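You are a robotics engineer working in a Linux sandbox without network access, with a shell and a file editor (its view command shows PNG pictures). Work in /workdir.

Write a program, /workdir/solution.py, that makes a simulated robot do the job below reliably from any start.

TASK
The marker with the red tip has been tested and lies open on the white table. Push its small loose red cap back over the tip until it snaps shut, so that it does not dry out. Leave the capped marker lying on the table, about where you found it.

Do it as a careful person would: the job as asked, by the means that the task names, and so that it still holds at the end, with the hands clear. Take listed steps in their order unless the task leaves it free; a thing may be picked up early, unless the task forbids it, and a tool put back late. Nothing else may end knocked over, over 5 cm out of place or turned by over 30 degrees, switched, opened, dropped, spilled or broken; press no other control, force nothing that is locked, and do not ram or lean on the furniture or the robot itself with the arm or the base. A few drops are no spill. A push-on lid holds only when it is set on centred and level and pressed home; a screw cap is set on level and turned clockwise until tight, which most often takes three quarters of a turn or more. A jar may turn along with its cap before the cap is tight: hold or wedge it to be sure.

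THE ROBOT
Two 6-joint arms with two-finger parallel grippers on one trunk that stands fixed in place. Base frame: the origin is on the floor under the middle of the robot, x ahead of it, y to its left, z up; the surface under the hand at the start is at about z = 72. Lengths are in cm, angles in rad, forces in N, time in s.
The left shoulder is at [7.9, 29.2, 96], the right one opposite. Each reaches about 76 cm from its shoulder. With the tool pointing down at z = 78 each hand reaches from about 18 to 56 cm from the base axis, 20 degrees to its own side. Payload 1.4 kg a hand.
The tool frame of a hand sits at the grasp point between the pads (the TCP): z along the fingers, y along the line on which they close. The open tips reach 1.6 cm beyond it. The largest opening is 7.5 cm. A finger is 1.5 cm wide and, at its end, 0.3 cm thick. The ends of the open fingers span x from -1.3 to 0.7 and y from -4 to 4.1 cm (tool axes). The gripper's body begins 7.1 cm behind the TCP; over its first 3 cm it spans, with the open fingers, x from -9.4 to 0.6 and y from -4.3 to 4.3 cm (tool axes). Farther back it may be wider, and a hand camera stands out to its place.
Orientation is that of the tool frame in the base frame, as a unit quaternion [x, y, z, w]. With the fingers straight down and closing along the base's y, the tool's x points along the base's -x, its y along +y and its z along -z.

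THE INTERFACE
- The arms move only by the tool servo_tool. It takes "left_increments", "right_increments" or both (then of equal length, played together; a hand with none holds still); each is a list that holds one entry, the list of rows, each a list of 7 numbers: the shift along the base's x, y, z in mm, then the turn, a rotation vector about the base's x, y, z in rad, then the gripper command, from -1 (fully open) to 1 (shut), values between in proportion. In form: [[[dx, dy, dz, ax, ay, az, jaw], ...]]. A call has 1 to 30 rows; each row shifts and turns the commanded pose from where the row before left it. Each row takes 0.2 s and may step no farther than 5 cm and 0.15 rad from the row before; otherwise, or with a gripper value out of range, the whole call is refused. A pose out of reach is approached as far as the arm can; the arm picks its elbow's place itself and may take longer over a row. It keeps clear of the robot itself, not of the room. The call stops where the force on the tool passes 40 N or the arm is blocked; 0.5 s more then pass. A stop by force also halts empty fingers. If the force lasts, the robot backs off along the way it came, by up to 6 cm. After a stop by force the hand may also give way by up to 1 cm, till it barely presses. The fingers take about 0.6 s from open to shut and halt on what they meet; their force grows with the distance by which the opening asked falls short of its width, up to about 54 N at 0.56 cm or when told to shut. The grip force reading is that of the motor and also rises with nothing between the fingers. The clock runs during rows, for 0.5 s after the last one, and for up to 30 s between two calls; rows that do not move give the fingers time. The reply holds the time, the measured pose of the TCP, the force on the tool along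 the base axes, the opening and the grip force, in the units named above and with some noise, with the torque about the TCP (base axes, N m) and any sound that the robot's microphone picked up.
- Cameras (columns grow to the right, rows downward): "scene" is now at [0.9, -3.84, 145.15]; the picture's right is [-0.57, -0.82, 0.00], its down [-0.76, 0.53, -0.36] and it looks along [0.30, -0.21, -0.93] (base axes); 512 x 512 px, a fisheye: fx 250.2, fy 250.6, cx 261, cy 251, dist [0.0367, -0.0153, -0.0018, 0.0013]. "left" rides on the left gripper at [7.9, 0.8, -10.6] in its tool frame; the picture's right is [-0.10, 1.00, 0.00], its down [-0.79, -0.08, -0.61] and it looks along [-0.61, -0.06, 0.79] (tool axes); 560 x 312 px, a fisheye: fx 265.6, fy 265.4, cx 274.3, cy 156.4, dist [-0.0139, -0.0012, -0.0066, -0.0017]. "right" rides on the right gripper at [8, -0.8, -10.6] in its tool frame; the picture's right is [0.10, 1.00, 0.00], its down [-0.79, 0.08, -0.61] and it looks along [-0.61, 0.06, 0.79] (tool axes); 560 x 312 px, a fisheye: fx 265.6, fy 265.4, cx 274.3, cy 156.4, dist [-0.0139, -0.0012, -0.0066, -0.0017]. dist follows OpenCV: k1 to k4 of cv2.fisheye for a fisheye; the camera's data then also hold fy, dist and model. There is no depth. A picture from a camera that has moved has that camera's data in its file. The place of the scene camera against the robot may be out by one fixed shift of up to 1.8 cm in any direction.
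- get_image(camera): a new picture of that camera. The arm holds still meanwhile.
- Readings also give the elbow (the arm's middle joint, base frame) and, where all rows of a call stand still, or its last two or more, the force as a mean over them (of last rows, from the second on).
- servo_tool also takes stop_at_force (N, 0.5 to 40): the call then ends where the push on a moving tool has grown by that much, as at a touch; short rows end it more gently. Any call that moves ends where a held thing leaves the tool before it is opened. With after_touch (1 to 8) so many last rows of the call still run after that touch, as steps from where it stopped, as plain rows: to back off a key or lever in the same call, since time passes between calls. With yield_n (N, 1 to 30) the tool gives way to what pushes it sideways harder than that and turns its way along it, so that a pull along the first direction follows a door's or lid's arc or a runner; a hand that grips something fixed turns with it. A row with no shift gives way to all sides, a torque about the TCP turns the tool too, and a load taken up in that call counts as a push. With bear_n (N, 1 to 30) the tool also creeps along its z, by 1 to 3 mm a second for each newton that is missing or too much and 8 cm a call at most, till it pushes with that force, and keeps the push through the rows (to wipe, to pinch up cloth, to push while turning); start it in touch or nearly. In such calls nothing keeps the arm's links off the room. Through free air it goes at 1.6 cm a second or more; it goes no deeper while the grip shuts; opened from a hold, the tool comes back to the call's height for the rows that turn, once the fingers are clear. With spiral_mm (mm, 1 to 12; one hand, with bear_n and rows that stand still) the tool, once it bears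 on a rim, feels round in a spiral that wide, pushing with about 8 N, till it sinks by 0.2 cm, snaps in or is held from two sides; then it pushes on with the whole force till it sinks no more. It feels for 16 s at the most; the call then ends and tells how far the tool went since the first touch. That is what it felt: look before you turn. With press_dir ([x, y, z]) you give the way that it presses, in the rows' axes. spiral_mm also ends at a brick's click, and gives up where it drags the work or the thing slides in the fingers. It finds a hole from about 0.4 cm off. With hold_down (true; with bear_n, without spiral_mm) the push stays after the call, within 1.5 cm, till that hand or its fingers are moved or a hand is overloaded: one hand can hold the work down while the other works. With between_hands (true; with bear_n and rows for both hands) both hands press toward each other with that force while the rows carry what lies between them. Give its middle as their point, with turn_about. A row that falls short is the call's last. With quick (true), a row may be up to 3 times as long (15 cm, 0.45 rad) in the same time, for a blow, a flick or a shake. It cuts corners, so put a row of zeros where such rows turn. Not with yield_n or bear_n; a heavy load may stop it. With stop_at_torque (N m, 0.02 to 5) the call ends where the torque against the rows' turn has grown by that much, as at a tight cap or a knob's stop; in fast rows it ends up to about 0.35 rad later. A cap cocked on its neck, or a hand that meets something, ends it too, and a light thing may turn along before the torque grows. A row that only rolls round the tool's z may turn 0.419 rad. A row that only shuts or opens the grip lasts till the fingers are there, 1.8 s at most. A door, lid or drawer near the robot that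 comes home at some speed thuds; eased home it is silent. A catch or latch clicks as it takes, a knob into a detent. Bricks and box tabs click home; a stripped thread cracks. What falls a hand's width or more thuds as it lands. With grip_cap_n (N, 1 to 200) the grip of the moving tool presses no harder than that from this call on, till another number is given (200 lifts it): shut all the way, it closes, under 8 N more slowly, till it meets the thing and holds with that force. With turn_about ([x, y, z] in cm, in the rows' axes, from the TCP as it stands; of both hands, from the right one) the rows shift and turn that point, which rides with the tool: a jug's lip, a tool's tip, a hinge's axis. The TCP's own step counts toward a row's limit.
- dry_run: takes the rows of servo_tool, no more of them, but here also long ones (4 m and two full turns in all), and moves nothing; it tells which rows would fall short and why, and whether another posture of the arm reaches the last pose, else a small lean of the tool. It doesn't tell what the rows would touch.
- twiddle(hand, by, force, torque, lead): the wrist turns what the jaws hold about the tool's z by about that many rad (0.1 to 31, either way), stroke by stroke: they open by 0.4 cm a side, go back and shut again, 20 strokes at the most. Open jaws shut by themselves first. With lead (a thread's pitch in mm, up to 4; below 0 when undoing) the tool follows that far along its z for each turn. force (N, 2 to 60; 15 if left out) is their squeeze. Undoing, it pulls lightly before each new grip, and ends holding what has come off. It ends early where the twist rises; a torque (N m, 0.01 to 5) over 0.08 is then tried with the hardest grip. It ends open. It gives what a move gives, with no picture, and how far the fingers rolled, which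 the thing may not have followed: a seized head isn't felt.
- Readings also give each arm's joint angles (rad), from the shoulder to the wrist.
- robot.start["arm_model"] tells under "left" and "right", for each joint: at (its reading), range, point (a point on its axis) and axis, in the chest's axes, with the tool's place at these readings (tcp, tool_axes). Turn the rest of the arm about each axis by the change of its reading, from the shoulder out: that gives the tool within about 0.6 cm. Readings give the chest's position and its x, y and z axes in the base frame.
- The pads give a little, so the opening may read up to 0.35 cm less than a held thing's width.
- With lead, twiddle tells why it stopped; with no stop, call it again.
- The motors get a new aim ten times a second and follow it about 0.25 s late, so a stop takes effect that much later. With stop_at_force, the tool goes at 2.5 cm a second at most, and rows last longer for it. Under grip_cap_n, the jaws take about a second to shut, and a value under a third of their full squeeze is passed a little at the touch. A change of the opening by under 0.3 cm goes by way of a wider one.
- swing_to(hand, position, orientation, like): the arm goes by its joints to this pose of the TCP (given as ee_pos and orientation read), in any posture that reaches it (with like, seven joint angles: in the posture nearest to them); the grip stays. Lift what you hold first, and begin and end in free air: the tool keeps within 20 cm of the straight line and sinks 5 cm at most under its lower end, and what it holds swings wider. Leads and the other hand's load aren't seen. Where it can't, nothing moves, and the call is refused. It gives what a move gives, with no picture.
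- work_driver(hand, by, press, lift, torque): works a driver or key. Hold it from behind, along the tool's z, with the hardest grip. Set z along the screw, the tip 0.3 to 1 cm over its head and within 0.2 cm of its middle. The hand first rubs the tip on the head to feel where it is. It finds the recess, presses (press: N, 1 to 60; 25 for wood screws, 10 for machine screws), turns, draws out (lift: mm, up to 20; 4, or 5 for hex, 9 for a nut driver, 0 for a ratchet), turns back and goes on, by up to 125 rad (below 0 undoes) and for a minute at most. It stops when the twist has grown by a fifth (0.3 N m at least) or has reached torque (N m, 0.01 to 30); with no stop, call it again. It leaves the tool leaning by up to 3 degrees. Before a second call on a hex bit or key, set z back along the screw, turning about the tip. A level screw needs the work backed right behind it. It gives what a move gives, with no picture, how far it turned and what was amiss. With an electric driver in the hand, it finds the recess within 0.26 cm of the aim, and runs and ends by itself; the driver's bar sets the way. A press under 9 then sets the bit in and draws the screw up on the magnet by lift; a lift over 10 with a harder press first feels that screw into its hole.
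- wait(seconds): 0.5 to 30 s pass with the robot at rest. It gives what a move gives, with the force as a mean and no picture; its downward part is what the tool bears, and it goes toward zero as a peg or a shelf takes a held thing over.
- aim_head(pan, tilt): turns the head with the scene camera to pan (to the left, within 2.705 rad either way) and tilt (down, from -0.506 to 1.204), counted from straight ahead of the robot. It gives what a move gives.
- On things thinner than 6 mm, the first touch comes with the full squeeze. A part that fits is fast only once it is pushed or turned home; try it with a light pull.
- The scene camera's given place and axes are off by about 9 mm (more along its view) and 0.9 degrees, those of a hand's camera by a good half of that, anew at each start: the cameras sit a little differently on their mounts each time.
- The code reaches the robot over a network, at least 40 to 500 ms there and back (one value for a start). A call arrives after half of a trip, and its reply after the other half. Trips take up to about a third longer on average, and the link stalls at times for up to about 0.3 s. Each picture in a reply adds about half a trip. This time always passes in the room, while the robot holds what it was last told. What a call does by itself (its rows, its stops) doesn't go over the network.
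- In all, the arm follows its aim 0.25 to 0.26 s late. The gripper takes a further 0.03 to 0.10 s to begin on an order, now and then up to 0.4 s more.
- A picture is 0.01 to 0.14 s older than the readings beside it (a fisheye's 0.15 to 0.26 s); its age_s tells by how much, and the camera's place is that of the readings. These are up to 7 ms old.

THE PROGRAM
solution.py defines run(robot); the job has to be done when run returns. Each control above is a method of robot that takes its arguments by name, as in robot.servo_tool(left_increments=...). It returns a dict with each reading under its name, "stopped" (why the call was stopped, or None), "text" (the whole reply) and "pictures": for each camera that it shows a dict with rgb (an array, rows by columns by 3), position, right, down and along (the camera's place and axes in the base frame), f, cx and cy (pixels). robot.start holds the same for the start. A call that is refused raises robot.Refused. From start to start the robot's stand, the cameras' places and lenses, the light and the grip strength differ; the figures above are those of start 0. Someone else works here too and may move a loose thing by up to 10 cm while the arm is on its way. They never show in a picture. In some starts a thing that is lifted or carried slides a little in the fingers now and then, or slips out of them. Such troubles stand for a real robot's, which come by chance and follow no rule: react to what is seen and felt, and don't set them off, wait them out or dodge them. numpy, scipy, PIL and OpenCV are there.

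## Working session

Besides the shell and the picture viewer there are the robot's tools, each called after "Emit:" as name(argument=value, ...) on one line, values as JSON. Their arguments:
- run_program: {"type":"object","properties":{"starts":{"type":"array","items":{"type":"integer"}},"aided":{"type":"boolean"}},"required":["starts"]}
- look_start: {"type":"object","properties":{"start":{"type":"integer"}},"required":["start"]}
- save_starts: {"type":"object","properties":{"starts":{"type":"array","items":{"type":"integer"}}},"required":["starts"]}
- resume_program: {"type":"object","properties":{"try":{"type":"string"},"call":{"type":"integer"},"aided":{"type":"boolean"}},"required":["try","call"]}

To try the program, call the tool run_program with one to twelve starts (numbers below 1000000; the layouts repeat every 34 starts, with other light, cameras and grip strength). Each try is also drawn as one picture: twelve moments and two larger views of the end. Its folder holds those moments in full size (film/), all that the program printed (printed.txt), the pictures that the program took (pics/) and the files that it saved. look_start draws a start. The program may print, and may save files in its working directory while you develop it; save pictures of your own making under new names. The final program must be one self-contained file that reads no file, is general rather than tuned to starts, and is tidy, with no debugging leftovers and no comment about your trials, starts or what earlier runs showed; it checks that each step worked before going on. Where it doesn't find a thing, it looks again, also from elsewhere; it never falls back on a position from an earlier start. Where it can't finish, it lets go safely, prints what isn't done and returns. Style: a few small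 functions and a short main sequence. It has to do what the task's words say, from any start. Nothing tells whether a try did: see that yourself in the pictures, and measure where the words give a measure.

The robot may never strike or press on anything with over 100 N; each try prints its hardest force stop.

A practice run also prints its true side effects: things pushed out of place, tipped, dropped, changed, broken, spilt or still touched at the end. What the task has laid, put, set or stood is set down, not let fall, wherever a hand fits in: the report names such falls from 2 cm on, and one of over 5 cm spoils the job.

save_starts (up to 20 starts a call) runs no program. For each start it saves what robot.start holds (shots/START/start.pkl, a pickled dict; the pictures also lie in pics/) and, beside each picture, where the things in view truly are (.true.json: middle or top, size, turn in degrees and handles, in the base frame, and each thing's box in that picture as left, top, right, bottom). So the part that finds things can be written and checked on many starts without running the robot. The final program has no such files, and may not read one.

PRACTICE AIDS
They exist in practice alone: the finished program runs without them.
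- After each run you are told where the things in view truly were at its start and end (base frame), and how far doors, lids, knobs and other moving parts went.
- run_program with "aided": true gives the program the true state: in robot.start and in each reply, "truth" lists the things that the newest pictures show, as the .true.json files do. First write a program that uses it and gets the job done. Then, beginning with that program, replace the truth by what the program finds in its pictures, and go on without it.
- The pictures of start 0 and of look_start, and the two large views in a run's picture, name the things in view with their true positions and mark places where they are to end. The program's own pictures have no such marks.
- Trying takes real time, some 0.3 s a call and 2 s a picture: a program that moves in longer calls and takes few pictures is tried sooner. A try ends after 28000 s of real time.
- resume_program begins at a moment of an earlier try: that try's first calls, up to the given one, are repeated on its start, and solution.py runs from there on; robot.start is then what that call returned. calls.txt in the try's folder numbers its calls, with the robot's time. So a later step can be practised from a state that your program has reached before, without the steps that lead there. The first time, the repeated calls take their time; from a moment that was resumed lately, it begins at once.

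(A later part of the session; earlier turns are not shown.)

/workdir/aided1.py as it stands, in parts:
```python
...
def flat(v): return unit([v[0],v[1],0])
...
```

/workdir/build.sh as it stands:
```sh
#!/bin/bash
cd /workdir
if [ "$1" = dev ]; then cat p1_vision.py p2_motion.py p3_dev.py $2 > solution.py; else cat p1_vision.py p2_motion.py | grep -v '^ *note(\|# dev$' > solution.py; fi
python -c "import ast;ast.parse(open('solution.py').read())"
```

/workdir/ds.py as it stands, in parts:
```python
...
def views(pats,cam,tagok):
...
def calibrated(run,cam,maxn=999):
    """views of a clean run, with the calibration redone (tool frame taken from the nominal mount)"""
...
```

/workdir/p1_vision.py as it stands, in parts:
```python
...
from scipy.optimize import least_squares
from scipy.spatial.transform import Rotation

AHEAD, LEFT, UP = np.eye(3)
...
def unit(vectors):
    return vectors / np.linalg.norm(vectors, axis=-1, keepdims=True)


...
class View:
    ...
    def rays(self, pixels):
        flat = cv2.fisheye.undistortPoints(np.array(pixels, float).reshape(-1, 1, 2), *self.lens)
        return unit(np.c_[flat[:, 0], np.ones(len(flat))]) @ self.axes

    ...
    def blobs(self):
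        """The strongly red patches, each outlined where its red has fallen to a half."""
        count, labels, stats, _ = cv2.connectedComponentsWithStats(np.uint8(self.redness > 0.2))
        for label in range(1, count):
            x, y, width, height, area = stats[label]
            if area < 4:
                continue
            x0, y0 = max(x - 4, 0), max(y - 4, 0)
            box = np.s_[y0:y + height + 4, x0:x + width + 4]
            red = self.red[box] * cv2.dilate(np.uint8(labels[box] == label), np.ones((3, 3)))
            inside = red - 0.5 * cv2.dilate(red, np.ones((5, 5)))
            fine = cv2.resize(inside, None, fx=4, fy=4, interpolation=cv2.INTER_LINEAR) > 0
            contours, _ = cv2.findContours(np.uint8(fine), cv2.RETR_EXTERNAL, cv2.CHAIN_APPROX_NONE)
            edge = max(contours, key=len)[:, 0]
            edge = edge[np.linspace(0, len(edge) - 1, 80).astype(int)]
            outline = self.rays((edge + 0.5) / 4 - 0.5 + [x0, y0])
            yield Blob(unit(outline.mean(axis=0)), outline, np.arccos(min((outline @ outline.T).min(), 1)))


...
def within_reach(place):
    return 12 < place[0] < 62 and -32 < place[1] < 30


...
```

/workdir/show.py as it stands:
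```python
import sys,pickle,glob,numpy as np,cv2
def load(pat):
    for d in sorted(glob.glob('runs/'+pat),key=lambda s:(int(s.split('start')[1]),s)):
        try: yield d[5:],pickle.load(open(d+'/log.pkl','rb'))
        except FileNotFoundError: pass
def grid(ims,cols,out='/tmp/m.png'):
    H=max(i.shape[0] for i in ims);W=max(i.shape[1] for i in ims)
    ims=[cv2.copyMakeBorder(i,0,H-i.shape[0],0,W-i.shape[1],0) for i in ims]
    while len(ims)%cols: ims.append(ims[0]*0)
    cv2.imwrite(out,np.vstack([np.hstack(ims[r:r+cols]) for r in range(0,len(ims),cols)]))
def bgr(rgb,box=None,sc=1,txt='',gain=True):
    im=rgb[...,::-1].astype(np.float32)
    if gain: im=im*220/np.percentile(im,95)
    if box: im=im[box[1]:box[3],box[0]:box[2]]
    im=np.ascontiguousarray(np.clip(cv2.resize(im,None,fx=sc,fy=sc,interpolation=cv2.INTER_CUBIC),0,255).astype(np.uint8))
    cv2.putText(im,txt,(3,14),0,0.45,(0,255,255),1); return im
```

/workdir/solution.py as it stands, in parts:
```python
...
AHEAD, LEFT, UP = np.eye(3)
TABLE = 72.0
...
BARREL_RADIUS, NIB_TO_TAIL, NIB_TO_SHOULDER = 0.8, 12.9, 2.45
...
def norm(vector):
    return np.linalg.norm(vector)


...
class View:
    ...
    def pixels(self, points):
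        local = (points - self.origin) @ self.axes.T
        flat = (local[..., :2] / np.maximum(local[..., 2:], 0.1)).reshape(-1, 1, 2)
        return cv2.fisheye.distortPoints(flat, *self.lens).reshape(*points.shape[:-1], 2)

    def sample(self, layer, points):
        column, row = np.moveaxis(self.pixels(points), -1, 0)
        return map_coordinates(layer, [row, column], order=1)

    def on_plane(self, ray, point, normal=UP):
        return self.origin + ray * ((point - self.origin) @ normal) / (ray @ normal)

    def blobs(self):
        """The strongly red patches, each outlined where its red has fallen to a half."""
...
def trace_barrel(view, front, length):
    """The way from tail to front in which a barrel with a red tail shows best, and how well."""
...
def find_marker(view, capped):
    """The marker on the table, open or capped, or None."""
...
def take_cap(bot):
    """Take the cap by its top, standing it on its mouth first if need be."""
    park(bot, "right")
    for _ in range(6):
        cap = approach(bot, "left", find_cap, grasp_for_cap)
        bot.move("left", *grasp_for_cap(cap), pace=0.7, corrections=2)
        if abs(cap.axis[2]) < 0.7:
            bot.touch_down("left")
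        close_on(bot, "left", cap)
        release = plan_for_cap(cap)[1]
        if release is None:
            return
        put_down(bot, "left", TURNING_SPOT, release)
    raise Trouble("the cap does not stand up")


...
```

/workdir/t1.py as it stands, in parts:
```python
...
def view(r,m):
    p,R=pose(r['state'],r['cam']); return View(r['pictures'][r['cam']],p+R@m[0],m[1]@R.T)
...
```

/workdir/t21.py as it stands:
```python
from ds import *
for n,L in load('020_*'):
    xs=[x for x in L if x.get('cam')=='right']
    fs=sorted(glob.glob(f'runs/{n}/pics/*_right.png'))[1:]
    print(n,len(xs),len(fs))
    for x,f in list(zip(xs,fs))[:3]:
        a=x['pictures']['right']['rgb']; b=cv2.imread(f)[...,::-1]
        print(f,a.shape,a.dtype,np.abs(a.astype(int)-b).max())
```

View /workdir/runs/023_start31009/film.png

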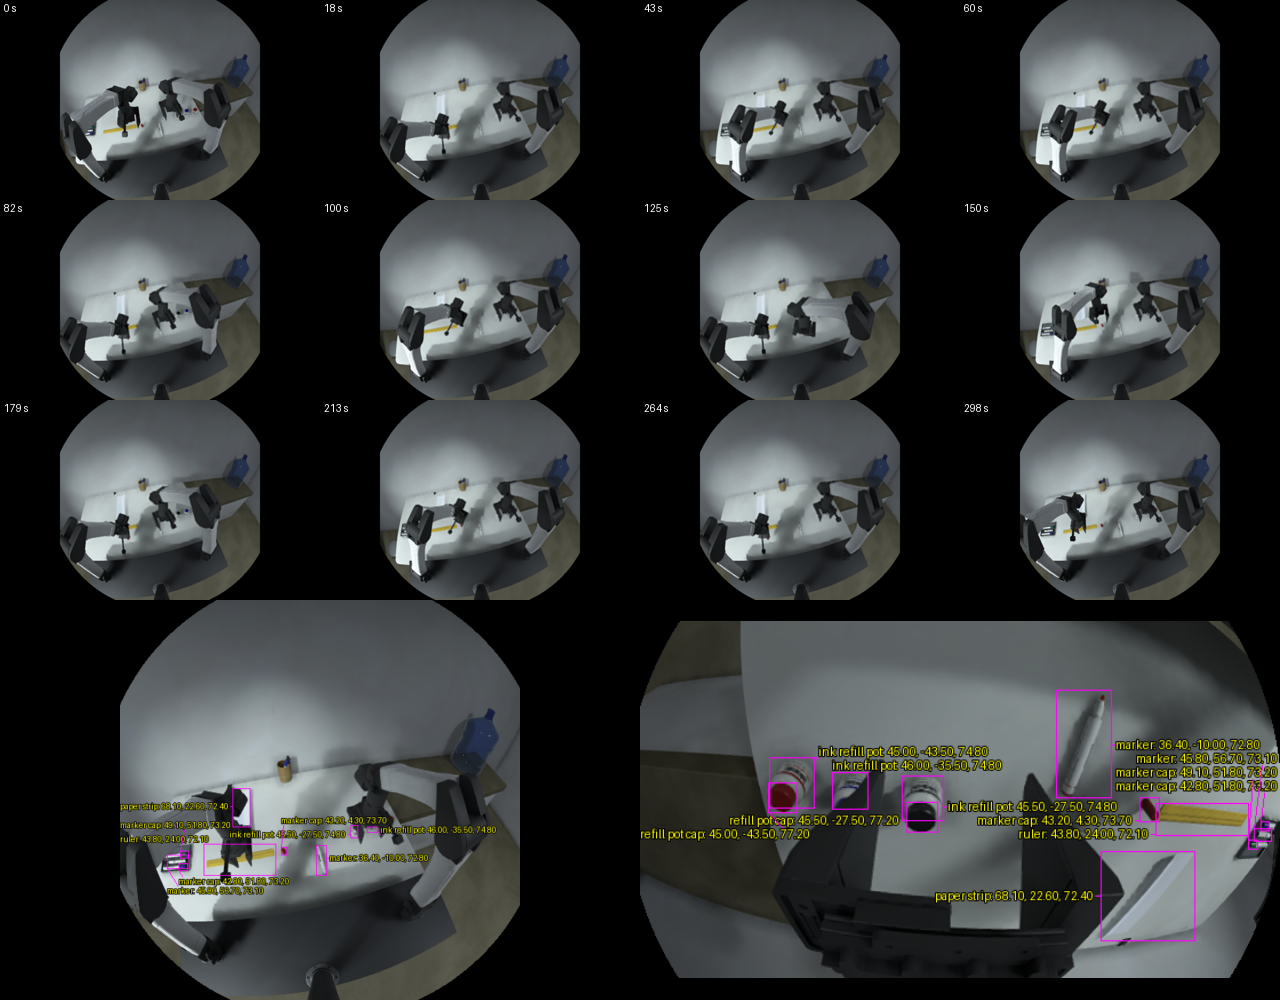

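```bash
cd /workdir; ls runs/*/log.pkl | tr '\n' ' '; ls runs/020_start0 runs/021_start2; cat p3_dev.py
```

```text
runs/004_start1/log.pkl runs/005_start1/log.pkl runs/006_start1/log.pkl runs/007_start1/log.pkl runs/008_start0/log.pkl runs/008_start2/log.pkl runs/009_start0/log.pkl runs/009_start2/log.pkl runs/010_start10/log.pkl runs/010_start11/log.pkl runs/010_start12/log.pkl runs/010_start13/log.pkl runs/010_start14/log.pkl runs/010_start3/log.pkl runs/010_start4/log.pkl runs/010_start5/log.pkl runs/010_start6/log.pkl runs/010_start7/log.pkl runs/010_start8/log.pkl runs/010_start9/log.pkl runs/011_start3/log.pkl runs/011_start4/log.pkl runs/012_start0/log.pkl runs/012_start1/log.pkl runs/012_start2/log.pkl runs/012_start3/log.pkl runs/012_start5/log.pkl runs/012_start6/log.pkl runs/013_start0/log.pkl runs/013_start15/log.pkl runs/013_start16/log.pkl runs/013_start17/log.pkl runs/013_start18/log.pkl runs/013_start19/log.pkl runs/013_start20/log.pkl runs/013_start6/log.pkl runs/014_start18/log.pkl runs/014_start21/log.pkl runs/014_start22/log.pkl runs/014_start23/log.pkl runs/014_start24/log.pkl runs/014_start25/log.pkl runs/014_start26/log.pkl runs/014_start27/log.pkl runs/014_start28/log.pkl runs/014_start29/log.pkl runs/014_start30/log.pkl runs/014_start31/log.pkl runs/016_start0/log.pkl runs/016_start1/log.pkl runs/016_start2/log.pkl runs/016_start3/log.pkl runs/017_start0/log.pkl runs/017_start1/log.pkl runs/017_start2/log.pkl runs/017_start3/log.pkl runs/017_start4/log.pkl runs/017_start5/log.pkl runs/018_start0/log.pkl runs/018_start1/log.pkl runs/018_start2/log.pkl runs/018_start3/log.pkl runs/018_start4/log.pkl runs/018_start7/log.pkl runs/019_start0/log.pkl runs/019_start1/log.pkl runs/019_start2/log.pkl runs/019_start3/log.pkl runs/021_start0/log.pkl runs/021_start2/log.pkl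 runs/021_start4/log.pkl runs/021_start5/log.pkl runs/020_start0:
calls.txt
dry.txt
film
film.png
pics
printed.txt
solution.py

runs/021_start2:
calls.txt
film
film.png
log.pkl
notes.txt
pics
printed.txt
solution.py


import pickle, sys, traceback
LOG=[]; NOTES=open('notes.txt','w')
def note(what,**k):
    print(len(LOG),what,' '.join(f'{a}={np.round(np.asarray(b,float),2)}' for a,b in k.items()),file=NOTES,flush=True)
class Proxy:
    def __init__(s,r): s.r=r; s.start=r.start; s.state=r.start; LOG.append(dict(r.start,tag='start')); s.Refused=r.Refused; s.T={}
    def who(s): return '/'.join(f.name for f in traceback.extract_stack()[:-2] if 'solution' in f.filename and f.name not in('run','_run','do_job','play','look','<module>'))
    def servo_tool(s,**k):
        r=s.state=s.r.servo_tool(**k); LOG.append(dict(r,call=k,tag=s.who()))
        ex=[l for l in r['text'].split('\n') if not l.startswith(('left_','right_','clock','chest','head','left joints','right joints'))]
        if ex or r['stopped']: note(f"{s.who()} {ex} {r['stopped']}")
        return r
    def get_image(s,camera):
        r=s.r.get_image(camera=camera)
        for t in r.get('truth',[]):
            if t['centre'][1]<35 and t['centre'][0]<70 and t['name'] in('marker','marker cap'): s.T[t['name'][-1].replace('r','m').replace('p','c')]=t
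        LOG.append(dict(r,state=s.state,cam=camera,tag=s.who(),T=dict(s.T)))
        note(f"  pic {camera} {s.who()} t={s.state['clock']} "+' '.join(f"{k}{t['centre']} {t['tilt']}" for k,t in s.T.items()))
        return r
_run=run
def run(robot):
    try: _run(Proxy(robot))
    finally: pickle.dump(LOG,open('log.pkl','wb'))
```

```bash
cd /workdir; sed -i "s/020_\*/021_start2/" t21.py; python t21.py; ./build.sh dev; python - <<'EOF'
import re
s=open('/workdir/solution.py').read()
s=s.replace("for _ in range(6):\n        try:\n            do_job","for _ in range(1):\n        try:\n            do_job")
open('/workdir/solution.py','w').write(s)
EOF
grep -n "range(1):" solution.py
```

```text
021_start2 14 14
runs/021_start2/pics/167_right.png (312, 560, 3) uint8 0
runs/021_start2/pics/169_right.png (312, 560, 3) uint8 0
runs/021_start2/pics/172_right.png (312, 560, 3) uint8 0
702:    for _ in range(1):
```

Emit:
run_program(starts=[31009])

```text
start 31009: the program ran to its end; ended at 52 s after 27 calls; force stops 0; side effects: none; picture: runs/024_start31009/film.png
truly, at the start (base frame, cm): marker middle [36.4, -10.0, 72.8], turned -90.0 degrees; refill pot cap middle [45.5, -27.5, 77.2], turned -2.0 degrees; ink refill pot middle [45.5, -27.5, 74.8], turned -2.0 degrees; marker cap middle [43.0, 4.0, 73.7], turned -90.0 degrees; refill pot cap middle [46.0, -35.5, 77.2], turned -16.0 degrees; ink refill pot middle [46.0, -35.5, 74.8], turned -16.0 degrees; ruler middle [43.8, 24.0, 72.1], turned -88.0 degrees; refill pot cap middle [45.0, -43.5, 77.2], turned -32.0 degrees; ink refill pot middle [45.0, -43.5, 74.8], turned -32.0 degrees; paper strip middle [68.1, 22.6, 72.4], its own corners [[53.2, 27.2, 72.0], [53.3, 17.9, 73.8],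 [83.0, 18.2, 73.3], [82.9, 27.6, 72.0]], 100% lying open
truly, at the end (base frame, cm): marker middle [36.4, -10.0, 72.8], turned -90.0 degrees; refill pot cap middle [45.5, -27.5, 77.2], turned -2.0 degrees; ink refill pot middle [45.5, -27.5, 74.8], turned -2.0 degrees; refill pot cap middle [46.0, -35.5, 77.2], turned -16.0 degrees; ruler middle [43.8, 24.0, 72.1], turned -88.0 degrees; ink refill pot middle [46.0, -35.5, 74.8], turned -16.0 degrees; marker cap middle [43.4, 3.8, 73.7], turned -90.0 degrees; refill pot cap middle [45.0, -43.5, 77.2], turned -32.0 degrees; ink refill pot middle [45.0, -43.5, 74.8], turned -32.0 degrees; paper strip middle [68.1, 22.6, 72.4], its own corners [[53.2, 27.2, 72.0], [53.3, 17.9, 73.8], [83.0, 18.2, 73.3], [82.9, 27.6, 72.0]], 100% lying open; marker cap middle [42.8, 51.8, 73.2], turned 178.0 degrees; marker cap middle [49.1, 51.8, 73.2], turned 2.0 degrees
Setback: the right hand cannot reach [ 39.4 -10.2  80.6].
Not done: the marker is not capped.
```

```bash
cd /workdir; cp clean_v2.py solution.py; cat runs/024_start31009/notes.txt; cat > t20.py <<'EOF'
from ds import *
ims=[]
for n,j,v in views(['024_*'],'right',lambda t:True):
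    print(n, np.round(v.origin,1))
    for blob in v.blobs():
        front=v.on_plane(blob.ray,(TABLE+BARREL_RADIUS)*UP)
        size=blob.span*norm(front-v.origin)
        axis,score=trace_barrel(v,front,NIB_TO_TAIL)
        if size<2: print('   ',front.round(1),'size %.2f'%size,'axis',axis.round(2),'score %.3f'%score,'red %.2f'%v.sample(v.redness,front[None])[0], v.pixels(front[None]).round())
    print(find_marker(v,False))
EOF
python t20.py
```

```text
4   pic left take_cap/approach/search t=3.5  
6   pic left take_cap/approach t=6.4  
9   pic left take_cap/approach t=9.4  
9 cap place=[43.1   3.44 73.64] axis=[-0.   -0.01 -1.  ]
15   pic right take_marker/approach/search t=19.7  
16 take_marker/approach/move/shift ['right hand out of reach, approached as far as the arm can: row 24 (row 24: joint 6 at its end (1 is at the shoulder); short by 0.1 cm and 0.122 rad)'] None 
17 take_marker/approach/move/shift ['right hand out of reach, approached as far as the arm can: row 1 (row 1: joint 6 at its end (1 is at the shoulder); short by 1.7 cm and 0.07 rad)'] None 
024_start31009 15 [ 24.4 -13.2 100.9]
    [30.4 -9.8 72.8] size 0.19 axis [-1.    0.07  0.  ] score 0.422 red 0.47 [[296.  82.]]
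    [ 43.4 -10.3  72.8] size 0.72 axis [ 1.   -0.02  0.  ] score 0.340 red 0.24 [[278. 182.]]
Thing(place=array([ 43.40447301, -10.26341416,  72.8       ]), axis=array([ 0.9998477 , -0.01745241,  0.        ]))
```

```bash
cd /workdir; cat > t20.py <<'EOF'
from ds import *
from scipy.spatial.distance import pdist
def rep(n,v):
    out=[]
    for blob in v.blobs():
        front=v.on_plane(blob.ray,(TABLE+BARREL_RADIUS)*UP); d=norm(front-v.origin)
        if blob.span*d<2: out.append('%s arccos %.2f chord %.2f |ray|-1 %.1e'%(front.round(1),blob.span*d,pdist(blob.outline).max()*d,norm(blob.outline[0])-1))
    print(n,*out,sep='\n    ')
for n,j,v in views(['024_*'],'right',lambda t:True): rep(n,v)
for n,j,v in calibrated('023_start31009','right'): rep(n,v)
EOF
python t20.py
```

```text
024_start31009 15
    [30.4 -9.8 72.8] arccos 0.19 chord 0.59 |ray|-1 9.4e-05
    [ 43.4 -10.3  72.8] arccos 0.72 chord 0.84 |ray|-1 4.2e-05
023_start31009/pics/017_right.png
    [30.5 -9.8 72.8] arccos 0.59 chord 0.55 |ray|-1 -1.4e-05
    [ 43.3 -10.4  72.8] arccos 1.08 chord 0.97 |ray|-1 -4.8e-05
023_start31009/pics/052_right.png
    [30.5 -9.7 72.8] arccos 0.34 chord 0.56 |ray|-1 5.8e-05
    [ 43.3 -10.4  72.8] arccos 0.91 chord 1.07 |ray|-1 7.0e-05
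023_start31009/pics/085_right.png
    [30.5 -9.8 72.8] arccos 0.51 chord 0.56 |ray|-1 1.9e-05
    [ 43.3 -10.4  72.8] arccos 0.97 chord 0.99 |ray|-1 7.7e-06
023_start31009/pics/115_right.png
    [30.5 -9.8 72.8] arccos 0.59 chord 0.54 |ray|-1 -1.8e-05
    [ 43.4 -10.3  72.8] arccos 0.75 chord 0.74 |ray|-1 -5.5e-06
023_start31009/pics/147_right.png
    [30.5 -9.8 72.8] arccos 0.54 chord 0.55 |ray|-1 9.4e-07
    [ 43.4 -10.3  72.8] arccos 0.95 chord 0.96 |ray|-1 2.0e-06
023_start31009/pics/176_right.png
    [30.5 -9.8 72.8] arccos 0.67 chord 0.56 |ray|-1 -4.1e-05
    [ 43.3 -10.3  72.8] arccos 0.97 chord 0.85 |ray|-1 -4.7e-05
```

```bash
cd /workdir; python - <<'EOF'
s=open('p1_vision.py').read()
s=s.replace("from scipy.spatial.transform import Rotation\n","from scipy.spatial.distance import pdist\nfrom scipy.spatial.transform import Rotation\n")
s=s.replace("return unit(np.c_[flat[:, 0], np.ones(len(flat))]) @ self.axes","return unit(np.c_[flat[:, 0], np.ones(len(flat))] @ self.axes)")
s=s.replace("outline, np.arccos(min((outline @ outline.T).min(), 1)))","outline, pdist(outline).max())")
open('p1_vision.py','w').write(s)
EOF
grep -n "arccos" p1_vision.py p2_motion.py
cat > t22.py <<'EOF'
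from ds import *
import multiprocessing as mp
def analyse(n,v):
    R=[]
    for blob in v.blobs():
        front=v.on_plane(blob.ray,(TABLE+BARREL_RADIUS)*UP)
        size=blob.span*norm(front-v.origin)
        if within_reach(front) and size<2.2:
            axis,score=trace_barrel(v,front,NIB_TO_TAIL)
            R.append((n,front,size,axis,score,v.sample(v.redness,front[None])[0],v.origin))
    return R
def job(d):
    R=[];N=[]
    if os.path.exists(f'runs/{d}/log.pkl'):
        for n,j,v in views([d],'right',lambda t:t.startswith('take_marker')): R+=analyse(n,v); N.append(n)
    else:
        for k,(n,j,v) in enumerate(calibrated(d,'right')):
            if k>=3 and '31009' not in d: break
            R+=analyse(n,v); N.append(n)
    return R,N
ds=sorted(os.path.basename(d) for d in glob.glob('runs/0*') if 10<=int(os.path.basename(d)[:3]) and int(os.path.basename(d)[:3])!=20)
with mp.Pool(min(8,os.cpu_count())) as p: out=p.map(job,ds)
pickle.dump(out,open('/tmp/cand.pkl','wb'))
print(len(ds),sum(len(n) for _,n in out))
EOF
time python t22.py
```

```text
p2_motion.py:448:    note("check", off=place - home, turn=np.degrees(np.arccos(rotation[:, 0] @ heading[:, 0])))
99 366
real	0m10.062s
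user	0m17.319s
sys	0m1.188s
```

```bash
cd /workdir; cat > t23.py <<'EOF'
import pickle,numpy as np
out=pickle.load(open('/tmp/cand.pkl','rb'))
np.set_printoptions(suppress=True,linewidth=200)
nib=[];tail=[];other=[];none=[]
for R,N in out:
    for n in N:
        C=[r for r in R if r[0]==n]
        ns=[r for r in C if r[3][0]<-0.85 and r[4]>0.05 and r[2]<0.8 and r[5]>0.3 and -25<r[1][1]<5]
        if not ns: none.append(n)
        best=max(ns,key=lambda r:r[4]*r[5]) if ns else None
        for r in C:
            if r is best: nib.append(r)
            elif r[3][0]>0.85 and r[4]>0.05 and -25<r[1][1]<5: tail.append(r)
            else: other.append(r)
for nm,S in(('nib',nib),('tail',tail),('other',other)):
    print(nm,len(S))
    for k,l in((2,'size'),(4,'score'),(5,'red')):
        print('  ',l,np.percentile([r[k] for r in S],[0,1,5,25,50,75,95,99,100]).round(3))
    print('   prod',np.percentile([r[4]*r[5] for r in S],[0,1,5,25,50,75,95,99,100]).round(3))
print('no nib',none)
print('tails under 1.0:')
for r in tail:
    if r[2]<1.0: print(r[0],r[1].round(1),'%.2f %.3f %.2f'%(r[2],r[4],r[5]))
print('others')
for r in other:
    if r[2]<1.0 and r[4]*r[5]>0.02: print(r[0],r[1].round(1),r[3].round(2),'%.2f %.3f %.2f'%(r[2],r[4],r[5]))
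EOF
python t23.py
```

```text
nib 298
   size [0.448 0.468 0.536 0.565 0.584 0.597 0.613 0.627 0.638]
   score [0.174 0.204 0.238 0.324 0.392 0.427 0.463 0.484 0.495]
   red [0.3   0.316 0.365 0.45  0.574 0.604 0.621 0.633 0.637]
   prod [0.087 0.109 0.133 0.164 0.189 0.227 0.265 0.278 0.297]
tail 147
   size [0.484 0.496 0.576 0.76  0.93  1.1   1.303 1.393 1.452]
   score [0.16  0.17  0.207 0.308 0.349 0.376 0.416 0.439 0.461]
   red [0.193 0.197 0.202 0.219 0.234 0.259 0.328 0.386 0.444]
   prod [0.036 0.038 0.047 0.069 0.081 0.093 0.127 0.135 0.146]
other 96
   size [0.429 0.43  0.504 0.656 1.381 1.464 2.185 2.195 2.198]
   score [0.    0.    0.    0.005 0.016 0.045 0.348 0.398 0.401]
   red [0.198 0.198 0.21  0.253 0.377 0.467 0.57  0.61  0.624]
   prod [0.    0.    0.    0.002 0.007 0.021 0.17  0.194 0.197]
no nib ['017_start0 53', '017_start0 55', '017_start0 58', '017_start1 107', '017_start1 109', '017_start1 112', '017_start5 109', '017_start5 111', '017_start5 113', '018_start0 62', '018_start0 64', '018_start0 68', '018_start0 70', '018_start0 72', '018_start0 76', '018_start0 78', '018_start0 80', '018_start0 82', '018_start0 84', '018_start0 86', '018_start0 88', '018_start0 92', '018_start0 94', '018_start0 96', '018_start0 100', '018_start0 102', '018_start0 104', '018_start0 106', '018_start0 108', '018_start0 110', '018_start0 112', '018_start0 116', '018_start0 118', '018_start0 120', '018_start0 124', '018_start0 126', '018_start0 128', '018_start0 214', '018_start0 216', '018_start0 218', '018_start0 220', '018_start0 222', '018_start0 224', '018_start0 226', '018_start1 54', '018_start2 58', '018_start2 60', '018_start2 63', '018_start4 57', '018_start4 59', '018_start4 61', '018_start4 63', '018_start4 66', '019_start0 58', '019_start0 60', '019_start0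 97', '019_start0 99', '019_start0 137', '019_start0 139', '019_start0 177', '019_start0 179', '019_start0 181', '019_start0 216', '019_start0 218', '019_start0 256', '019_start0 258', '021_start0 59', '021_start4 56']
tails under 1.0:
011_start3 23 [48.7 -8.9 72.8] 0.91 0.319 0.23
011_start4 21 [38.2 -8.3 72.8] 0.75 0.349 0.22
012_start0 18 [38.4 -8.9 72.8] 0.81 0.361 0.31
012_start1 20 [43.6 -9.7 72.8] 0.76 0.364 0.23
012_start1 28 [ 43.8 -10.   72.8] 0.76 0.188 0.24
012_start3 18 [48.6 -8.8 72.8] 0.94 0.423 0.21
012_start3 21 [48.9 -9.  72.8] 0.82 0.284 0.23
012_start5 18 [43.  -9.  72.8] 0.86 0.362 0.22
013_start0 22 [38.5 -8.8 72.8] 0.66 0.203 0.24
013_start15 18 [48.8 -8.6 72.8] 0.59 0.395 0.19
013_start17 20 [43.9 -9.3 72.8] 0.89 0.297 0.20
013_start20 21 [38.5 -8.9 72.8] 0.90 0.248 0.21
013_start20 26 [38.7 -8.9 72.8] 0.69 0.258 0.23
014_start21 16 [ 42.2 -10.1  72.8] 0.90 0.358 0.22
014_start21 18 [ 42.9 -10.1  72.8] 0.72 0.366 0.21
014_start22 17 [ 43.4 -14.4  72.8] 0.55 0.309 0.21
014_start24 20 [ 37.8 -11.4  72.8] 0.48 0.173 0.21
014_start25 18 [ 42.5 -10.7  72.8] 0.93 0.330 0.22
014_start25 20 [ 42.7 -10.6  72.8] 0.65 0.257 0.23
014_start26 17 [ 42.7 -13.9  72.8] 0.81 0.319 0.23
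014_start26 19 [ 43.3 -14.5  72.8] 0.66 0.379 0.22
014_start26 21 [ 43.6 -14.6  72.8] 0.69 0.228 0.22
014_start27 19 [48.  -9.7 72.8] 0.79 0.405 0.22
014_start27 22 [ 48.2 -10.   72.8] 0.54 0.325 0.21
014_start28 16 [43.1 -9.8 72.8] 0.93 0.348 0.23
014_start28 18 [43.4 -9.4 72.8] 0.91 0.349 0.29
014_start28 20 [43.4 -9.3 72.8] 0.82 0.300 0.20
014_start29 17 [ 43.1 -14.2  72.8] 0.80 0.308 0.23
014_start29 19 [ 43.5 -14.4  72.8] 0.93 0.305 0.23
014_start29 22 [ 43.7 -14.6  72.8] 0.73 0.323 0.20
014_start31 19 [ 48.1 -10.7  72.8] 0.92 0.377 0.24
014_start31 21 [ 48.2 -10.5  72.8] 0.89 0.273 0.25
015_start101/pics/021_right.png [49.1 -8.  72.8] 0.97 0.449 0.24
015_start1010/pics/020_right.png [ 37.3 -11.4  72.8] 0.66 0.258 0.23
015_start202/pics/019_right.png [48.4 -8.  72.8] 0.49 0.380 0.21
015_start606/pics/019_right.png [ 43.3 -10.   72.8] 0.96 0.383 0.21
016_start0 19 [38.4 -9.3 72.8] 0.59 0.380 0.20
016_start0 111 [38.2 -8.9 72.8] 0.94 0.412 0.23
016_start1 51 [43.6 -9.6 72.8] 0.77 0.326 0.22
016_start1 54 [43.7 -9.7 72.8] 0.84 0.318 0.21
017_start0 18 [38.4 -9.1 72.8] 0.84 0.385 0.24
017_start0 21 [38.6 -9.1 72.8] 0.82 0.200 0.23
017_start1 19 [43.6 -9.8 72.8] 0.96 0.364 0.22
017_start1 21 [43.7 -9.7 72.8] 0.60 0.311 0.22
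017_start3 22 [48.7 -9.  72.8] 0.99 0.378 0.23
017_start3 96 [48.7 -9.6 72.8] 0.86 0.461 0.23
017_start3 99 [46.7 -9.6 72.8] 0.54 0.160 0.24
017_start4 18 [38.2 -8.3 72.8] 0.94 0.339 0.21
017_start5 18 [42.9 -9.  72.8] 0.84 0.380 0.22
017_start5 21 [43.3 -9.4 72.8] 0.66 0.236 0.24
017_start5 111 [43.2 -8.7 72.8] 0.95 0.284 0.22
017_start5 113 [43.2 -8.7 72.8] 0.58 0.252 0.20
018_start1 56 [42.  -5.1 72.8] 0.91 0.426 0.20
018_start3 63 [58.3 -9.8 72.8] 0.58 0.184 0.23
019_start0 62 [33.7 -9.1 72.8] 0.97 0.325 0.31
019_start0 64 [34.4 -9.2 72.8] 0.75 0.359 0.21
019_start0 101 [33.7 -9.2 72.8] 0.99 0.339 0.25
019_start0 103 [34.3 -9.2 72.8] 0.66 0.341 0.22
019_start0 105 [34.6 -9.2 72.8] 0.50 0.226 0.22
019_start0 183 [34.4 -9.2 72.8] 0.83 0.369 0.23
019_start0 186 [34.5 -9.3 72.8] 0.66 0.174 0.22
019_start0 260 [33.7 -9.3 72.8] 0.82 0.373 0.20
019_start0 262 [34.4 -9.3 72.8] 0.93 0.366 0.23
019_start1 19 [43.6 -9.8 72.8] 0.96 0.368 0.20
019_start3 20 [48.8 -9.1 72.8] 0.68 0.281 0.20
019_start3 131 [48.9 -8.9 72.8] 0.74 0.238 0.22
021_start5 174 [42.6 -7.8 72.8] 0.75 0.402 0.20
021_start5 176 [42.6 -8.  72.8] 0.75 0.424 0.22
022_start20001/pics/018_right.png [42.9 -8.8 72.8] 0.75 0.357 0.23
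022_start20001/pics/020_right.png [43.2 -8.9 72.8] 0.85 0.337 0.21
022_start20004/pics/020_right.png [38.2 -9.8 72.8] 0.80 0.330 0.24
022_start20005/pics/017_right.png [42.7 -9.5 72.8] 0.71 0.374 0.21
022_start20005/pics/019_right.png [42.9 -9.5 72.8] 0.81 0.366 0.24
022_start20005/pics/022_right.png [43.  -9.6 72.8] 0.63 0.261 0.20
022_start20006/pics/019_right.png [ 43.2 -14.5  72.8] 0.89 0.324 0.26
022_start20006/pics/022_right.png [ 43.3 -14.6  72.8] 0.64 0.256 0.25
022_start20009/pics/017_right.png [43.6 -9.5 72.8] 0.91 0.365 0.24
023_start31001/pics/020_right.png [47.9 -9.5 72.8] 0.81 0.394 0.23
023_start31001/pics/024_right.png [48.2 -9.9 72.8] 0.63 0.342 0.24
023_start31002/pics/025_right.png [43.6 -9.7 72.8] 0.51 0.223 0.21
023_start31003/pics/018_right.png [ 43.2 -14.3  72.8] 0.80 0.310 0.23
023_start31003/pics/020_right.png [ 43.5 -14.5  72.8] 0.81 0.319 0.24
023_start31004/pics/021_right.png [ 47.8 -10.2  72.8] 0.76 0.360 0.23
023_start31004/pics/025_right.png [ 48.  -10.2  72.8] 0.73 0.296 0.23
023_start31008/pics/018_right.png [37.8 -9.3 72.8] 0.97 0.333 0.23
023_start31009/pics/017_right.png [ 43.3 -10.4  72.8] 0.97 0.355 0.25
023_start31009/pics/085_right.png [ 43.3 -10.4  72.8] 0.99 0.358 0.23
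023_start31009/pics/115_right.png [ 43.4 -10.3  72.8] 0.74 0.346 0.22
023_start31009/pics/147_right.png [ 43.4 -10.3  72.8] 0.96 0.337 0.24
023_start31009/pics/176_right.png [ 43.3 -10.3  72.8] 0.85 0.344 0.23
024_start31009 15 [ 43.4 -10.3  72.8] 0.84 0.340 0.24
others
017_start0 53 [31.5 -6.3 72.8] [-0.8  0.6  0. ] 0.57 0.397 0.43
017_start0 55 [31.9 -6.4 72.8] [-0.8  0.6  0. ] 0.59 0.330 0.59
017_start0 55 [ 42.4 -14.5  72.8] [ 0.78 -0.63  0.  ] 0.77 0.298 0.20
017_start0 58 [31.8 -6.5 72.8] [-0.8  0.6  0. ] 0.61 0.280 0.62
017_start0 58 [ 42.4 -14.7  72.8] [ 0.78 -0.63  0.  ] 0.52 0.246 0.21
017_start1 107 [ 44.8 -14.9  72.8] [ 0.8 -0.6  0. ] 0.93 0.339 0.22
017_start1 109 [ 44.9 -14.5  72.8] [ 0.77 -0.64  0.  ] 0.78 0.244 0.22
018_start0 82 [ 15.8 -10.8  72.8] [-1.   -0.09  0.  ] 0.43 0.380 0.26
018_start0 106 [ 15.9 -10.8  72.8] [-0.99 -0.1   0.  ] 0.44 0.401 0.26
018_start1 54 [30.7  0.2 72.8] [-0.89  0.45  0.  ] 0.53 0.288 0.29
018_start2 58 [ 26.1 -27.2  72.8] [-0.95 -0.31  0.  ] 0.51 0.280 0.27
018_start2 60 [ 27.  -26.6  72.8] [-0.96 -0.29  0.  ] 0.57 0.330 0.57
018_start2 63 [ 27.1 -26.5  72.8] [-0.96 -0.29  0.  ] 0.59 0.204 0.61
018_start4 61 [ 21.9 -22.3  72.8] [-0.79 -0.62  0.  ] 0.56 0.227 0.40
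018_start4 63 [ 22.  -22.8  72.8] [-0.79 -0.62  0.  ] 0.55 0.346 0.57
018_start4 63 [ 32.5 -14.7  72.8] [0.79 0.62 0.  ] 0.77 0.278 0.20
018_start4 66 [ 21.8 -22.9  72.8] [-0.8 -0.6  0. ] 0.56 0.345 0.53
018_start4 66 [ 32.3 -14.4  72.8] [0.75 0.66 0.  ] 0.66 0.280 0.24
019_start0 181 [ 20.9 -10.4  72.8] [-1.   -0.09  0.  ] 0.50 0.384 0.27
```

```bash
cd /workdir; cat > t24.py <<'EOF'
from ds import *
import multiprocessing as mp
def prof(view,front,axis):
    s=np.arange(0.25,13,0.25)[:,None,None]
    middles=front-axis*s
    side=unit(np.cross(axis,middles-view.origin))
    off=np.arange(-1.3,1.31,0.1)[None,:,None]
    P=middles+side*off
    return np.log(view.sample(view.grey,P)+0.05), view.sample(view.redness,P)
def analyse(n,v):
    R=[]
    for blob in v.blobs():
        front=v.on_plane(blob.ray,(TABLE+BARREL_RADIUS)*UP)
        size=blob.span*norm(front-v.origin)
        if within_reach(front) and size<1.3:
            axis,score=trace_barrel(v,front,NIB_TO_TAIL)
            if score>0.12: R.append((n,front,size,axis,score,v.sample(v.redness,front[None])[0],v.origin,prof(v,front,axis)))
    return R
def job(d):
    R=[]
    if os.path.exists(f'runs/{d}/log.pkl'):
        for n,j,v in views([d],'right',lambda t:t.startswith('take_marker')): R+=analyse(n,v)
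    else:
        for k,(n,j,v) in enumerate(calibrated(d,'right')):
            if k>=3 and '31009' not in d: break
            R+=analyse(n,v)
    return R
ds=sorted(os.path.basename(d) for d in glob.glob('runs/0*') if 10<=int(os.path.basename(d)[:3]) and int(os.path.basename(d)[:3])!=20)
with mp.Pool(2) as p: out=sum(p.map(job,ds),[])
pickle.dump(out,open('/tmp/cand2.pkl','wb'))
EOF
python t24.py; cat > t25.py <<'EOF'
import pickle,numpy as np,cv2
from show import grid
C=pickle.load(open('/tmp/cand2.pkl','rb'))
np.set_printoptions(suppress=True,linewidth=200)
nib=[r for r in C if r[3][0]<0]; tail=[r for r in C if r[3][0]>0]
s=np.arange(0.25,13,0.25); off=np.arange(-1.3,1.31,0.1)
ix=lambda o:int(round((o+1.3)/0.1))
def edges(g,a=0.55,b=1.05):
    f=lambda o:np.array([np.interp(o,off,row) for row in g])
    return np.clip(f(-a)-f(-b),-0.1,0.25)+np.clip(f(a)-f(b),-0.1,0.25)
for a,b in((0.55,1.05),(0.6,1.0),(0.65,1.0)):
  for lo,hi in((0.5,1.25),(0.75,1.5),(0.5,1.0),(0.5,2)):
    def taper(r):
        e=edges(r[7][0],a,b); return e[(s>=12.9-hi-0.1)&(s<=12.9-lo)].mean()-e[(s>=lo)&(s<=hi)].mean()
    print(a,b,lo,hi,np.percentile([taper(r) for r in nib],[0,1,5,25,50]).round(2),np.percentile([taper(r) for r in tail],[50,75,95,99,100]).round(2))
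ims=[]
for S in (nib,tail):
    g=np.mean([r[7][0]-r[7][0].mean() for r in S],axis=0)
    ims.append(cv2.cvtColor(cv2.resize(np.clip(128+g*400,0,255).astype(np.uint8),None,fx=5,fy=12),cv2.COLOR_GRAY2BGR))
grid(ims,2)
EOF
python t25.py
```

```text
0.55 1.05 0.5 1.25 [0.01 0.08 0.22 0.34 0.44] [-0.27 -0.22 -0.08  0.12  0.2 ]
0.55 1.05 0.75 1.5 [-0.09  0.13  0.19  0.29  0.37] [-0.25 -0.21 -0.11  0.09  0.18]
0.55 1.05 0.5 1.0 [-0.06  0.03  0.18  0.36  0.46] [-0.31 -0.25 -0.03  0.11  0.2 ]
0.55 1.05 0.5 2 [-0.07  0.12  0.18  0.27  0.36] [-0.26 -0.22 -0.11  0.06  0.19]
0.6 1.0 0.5 1.25 [0.02 0.12 0.23 0.34 0.44] [-0.27 -0.21 -0.05  0.16  0.21]
0.6 1.0 0.75 1.5 [-0.03  0.16  0.23  0.33  0.42] [-0.25 -0.22 -0.1   0.15  0.19]
0.6 1.0 0.5 1.0 [-0.06  0.05  0.17  0.35  0.46] [-0.31 -0.22  0.02  0.15  0.24]
0.6 1.0 0.5 2 [-0.04  0.17  0.22  0.32  0.39] [-0.25 -0.19 -0.06  0.1   0.19]
0.65 1.0 0.5 1.25 [0.03 0.12 0.22 0.33 0.42] [-0.28 -0.2  -0.03  0.16  0.19]
0.65 1.0 0.75 1.5 [0.03 0.18 0.22 0.34 0.41] [-0.25 -0.2  -0.11  0.17  0.21]
0.65 1.0 0.5 1.0 [-0.04  0.05  0.15  0.33  0.43] [-0.3  -0.2   0.04  0.16  0.22]
0.65 1.0 0.5 2 [0.03 0.18 0.23 0.33 0.4 ] [-0.23 -0.19 -0.07  0.13  0.18]
```

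```bash
cd /workdir; cat >> t25.py <<'EOF'
a,b,lo,hi=0.55,1.05,0.5,2
print()
for S,sg in((nib,1),(tail,-1)):
    for r in S:
        if sg*taper(r)<0.1: print(sg,r[0],r[1].round(1),r[3].round(2),'size %.2f score %.2f red %.2f taper %.2f'%(r[2],r[4],r[5],taper(r)), r[6].round())
EOF
python t25.py | tail -n +13
```

```text
1 021_start4 63 [16.8 -7.6 72.8] [-0.98  0.19  0.  ] size 0.54 score 0.23 red 0.57 taper -0.07 [20. -9. 89.]
-1 013_start15 18 [48.8 -8.6 72.8] [1. 0. 0.] size 0.59 score 0.39 red 0.19 taper -0.07 [32. -9. 91.]
-1 017_start0 55 [ 42.4 -14.5  72.8] [ 0.78 -0.63  0.  ] size 0.77 score 0.30 red 0.20 taper -0.05 [28. -4. 91.]
-1 017_start0 58 [ 42.4 -14.7  72.8] [ 0.78 -0.63  0.  ] size 0.52 score 0.25 red 0.21 taper 0.09 [28. -5. 87.]
-1 018_start3 63 [58.3 -9.8 72.8] [1. 0. 0.] size 0.58 score 0.18 red 0.23 taper 0.03 [ 41. -11.  86.]
-1 019_start0 105 [34.6 -9.2 72.8] [1.   0.07 0.  ] size 0.50 score 0.23 red 0.22 taper -0.09 [ 17. -11.  87.]
-1 019_start3 131 [48.9 -8.9 72.8] [1.   0.02 0.  ] size 0.74 score 0.24 red 0.22 taper -0.04 [ 32. -11.  86.]
-1 021_start4 63 [ 29.5 -10.   72.8] [ 0.98 -0.17  0.  ] size 1.08 score 0.27 red 0.29 taper 0.19 [20. -9. 89.]
```

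```bash
cd /workdir; cat > t26.py <<'EOF'
exec(open('t25.py').read().split('for a,b in')[0])
a,b,lo,hi=0.55,1.05,0.5,2
def taper(r):
    e=edges(r[7][0],a,b); return e[(s>=12.9-hi-0.1)&(s<=12.9-lo)].mean()-e[(s>=lo)&(s<=hi)].mean()
from collections import defaultdict
V=defaultdict(list)
for r in C: V[r[0]].append(r)
rows=[]
for n,R in V.items():
    N=[r for r in R if r[3][0]<0]; T=[r for r in R if r[3][0]>0]
    if T and not N: print('tail only',n,[(r[1].round(1),round(r[2],2),round(r[4]*r[5],3),round(taper(r),2)) for r in T])
    if N and T:
        f=lambda r:r[4]*r[5]; g=lambda r:f(r)*np.clip(0.5+2*taper(r),0.1,1)
        rows.append((max(map(f,N))/max(map(f,T)),max(map(g,N))/max(map(g,T)),n,round(T[0][2],2)))
for r in sorted(rows)[:12]: print(r)
print(sorted(rows,key=lambda r:r[1])[:4])
EOF
python t26.py
```

```text
tail only 017_start1 107 [(array([ 44.8, -14.9,  72.8]), np.float64(0.93), np.float32(0.074), np.float64(-0.37))]
tail only 017_start1 109 [(array([ 44.9, -14.5,  72.8]), np.float64(0.78), np.float32(0.053), np.float64(-0.13))]
tail only 017_start1 112 [(array([ 44.8, -14.1,  72.8]), np.float64(1.06), np.float32(0.054), np.float64(-0.55))]
tail only 017_start5 111 [(array([43.2, -8.7, 72.8]), np.float64(0.95), np.float32(0.062), np.float64(-0.59))]
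tail only 017_start5 113 [(array([43.2, -8.7, 72.8]), np.float64(0.58), np.float32(0.051), np.float64(-0.49))]
(np.float32(1.031602), np.float64(6.435570824760077), '018_start0 66', np.float64(1.29))
(np.float32(1.0457026), np.float64(9.920979444964882), '018_start0 122', np.float64(1.28))
(np.float32(1.0659888), np.float64(10.504404470204506), '018_start0 74', np.float64(1.3))
(np.float32(1.080413), np.float64(5.121254204920368), '018_start0 90', np.float64(1.29))
(np.float32(1.307495), np.float64(13.074949694768822), '019_start0 181', np.float64(1.19))
(np.float32(1.3081806), np.float64(6.411166908234983), '018_start2 58', np.float64(1.11))
(np.float32(1.3211375), np.float64(13.211375809156095), '019_start0 141', np.float64(1.09))
(np.float32(1.3923999), np.float64(13.923998956401931), '018_start0 130', np.float64(1.3))
(np.float32(1.4187093), np.float64(6.852764418997109), '018_start0 114', np.float64(1.21))
(np.float32(1.4544463), np.float64(14.544463088466905), '018_start1 54', np.float64(1.09))
(np.float32(1.4738464), np.float64(14.738464833769374), '021_start4 58', np.float64(1.23))
(np.float32(1.5172698), np.float64(15.17269810740251), '019_start0 62', np.float64(0.97))
[(np.float32(1.6241833), np.float64(0.6527149411391043), '021_start4 63', np.float64(1.08)), (np.float32(3.403891), np.float64(4.555912416161893), '017_start0 58', np.float64(0.52)), (np.float32(1.080413), np.float64(5.121254204920368), '018_start0 90', np.float64(1.29)), (np.float32(2.896552), np.float64(5.263049676965049), '018_start3 63', np.float64(0.58))]
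```

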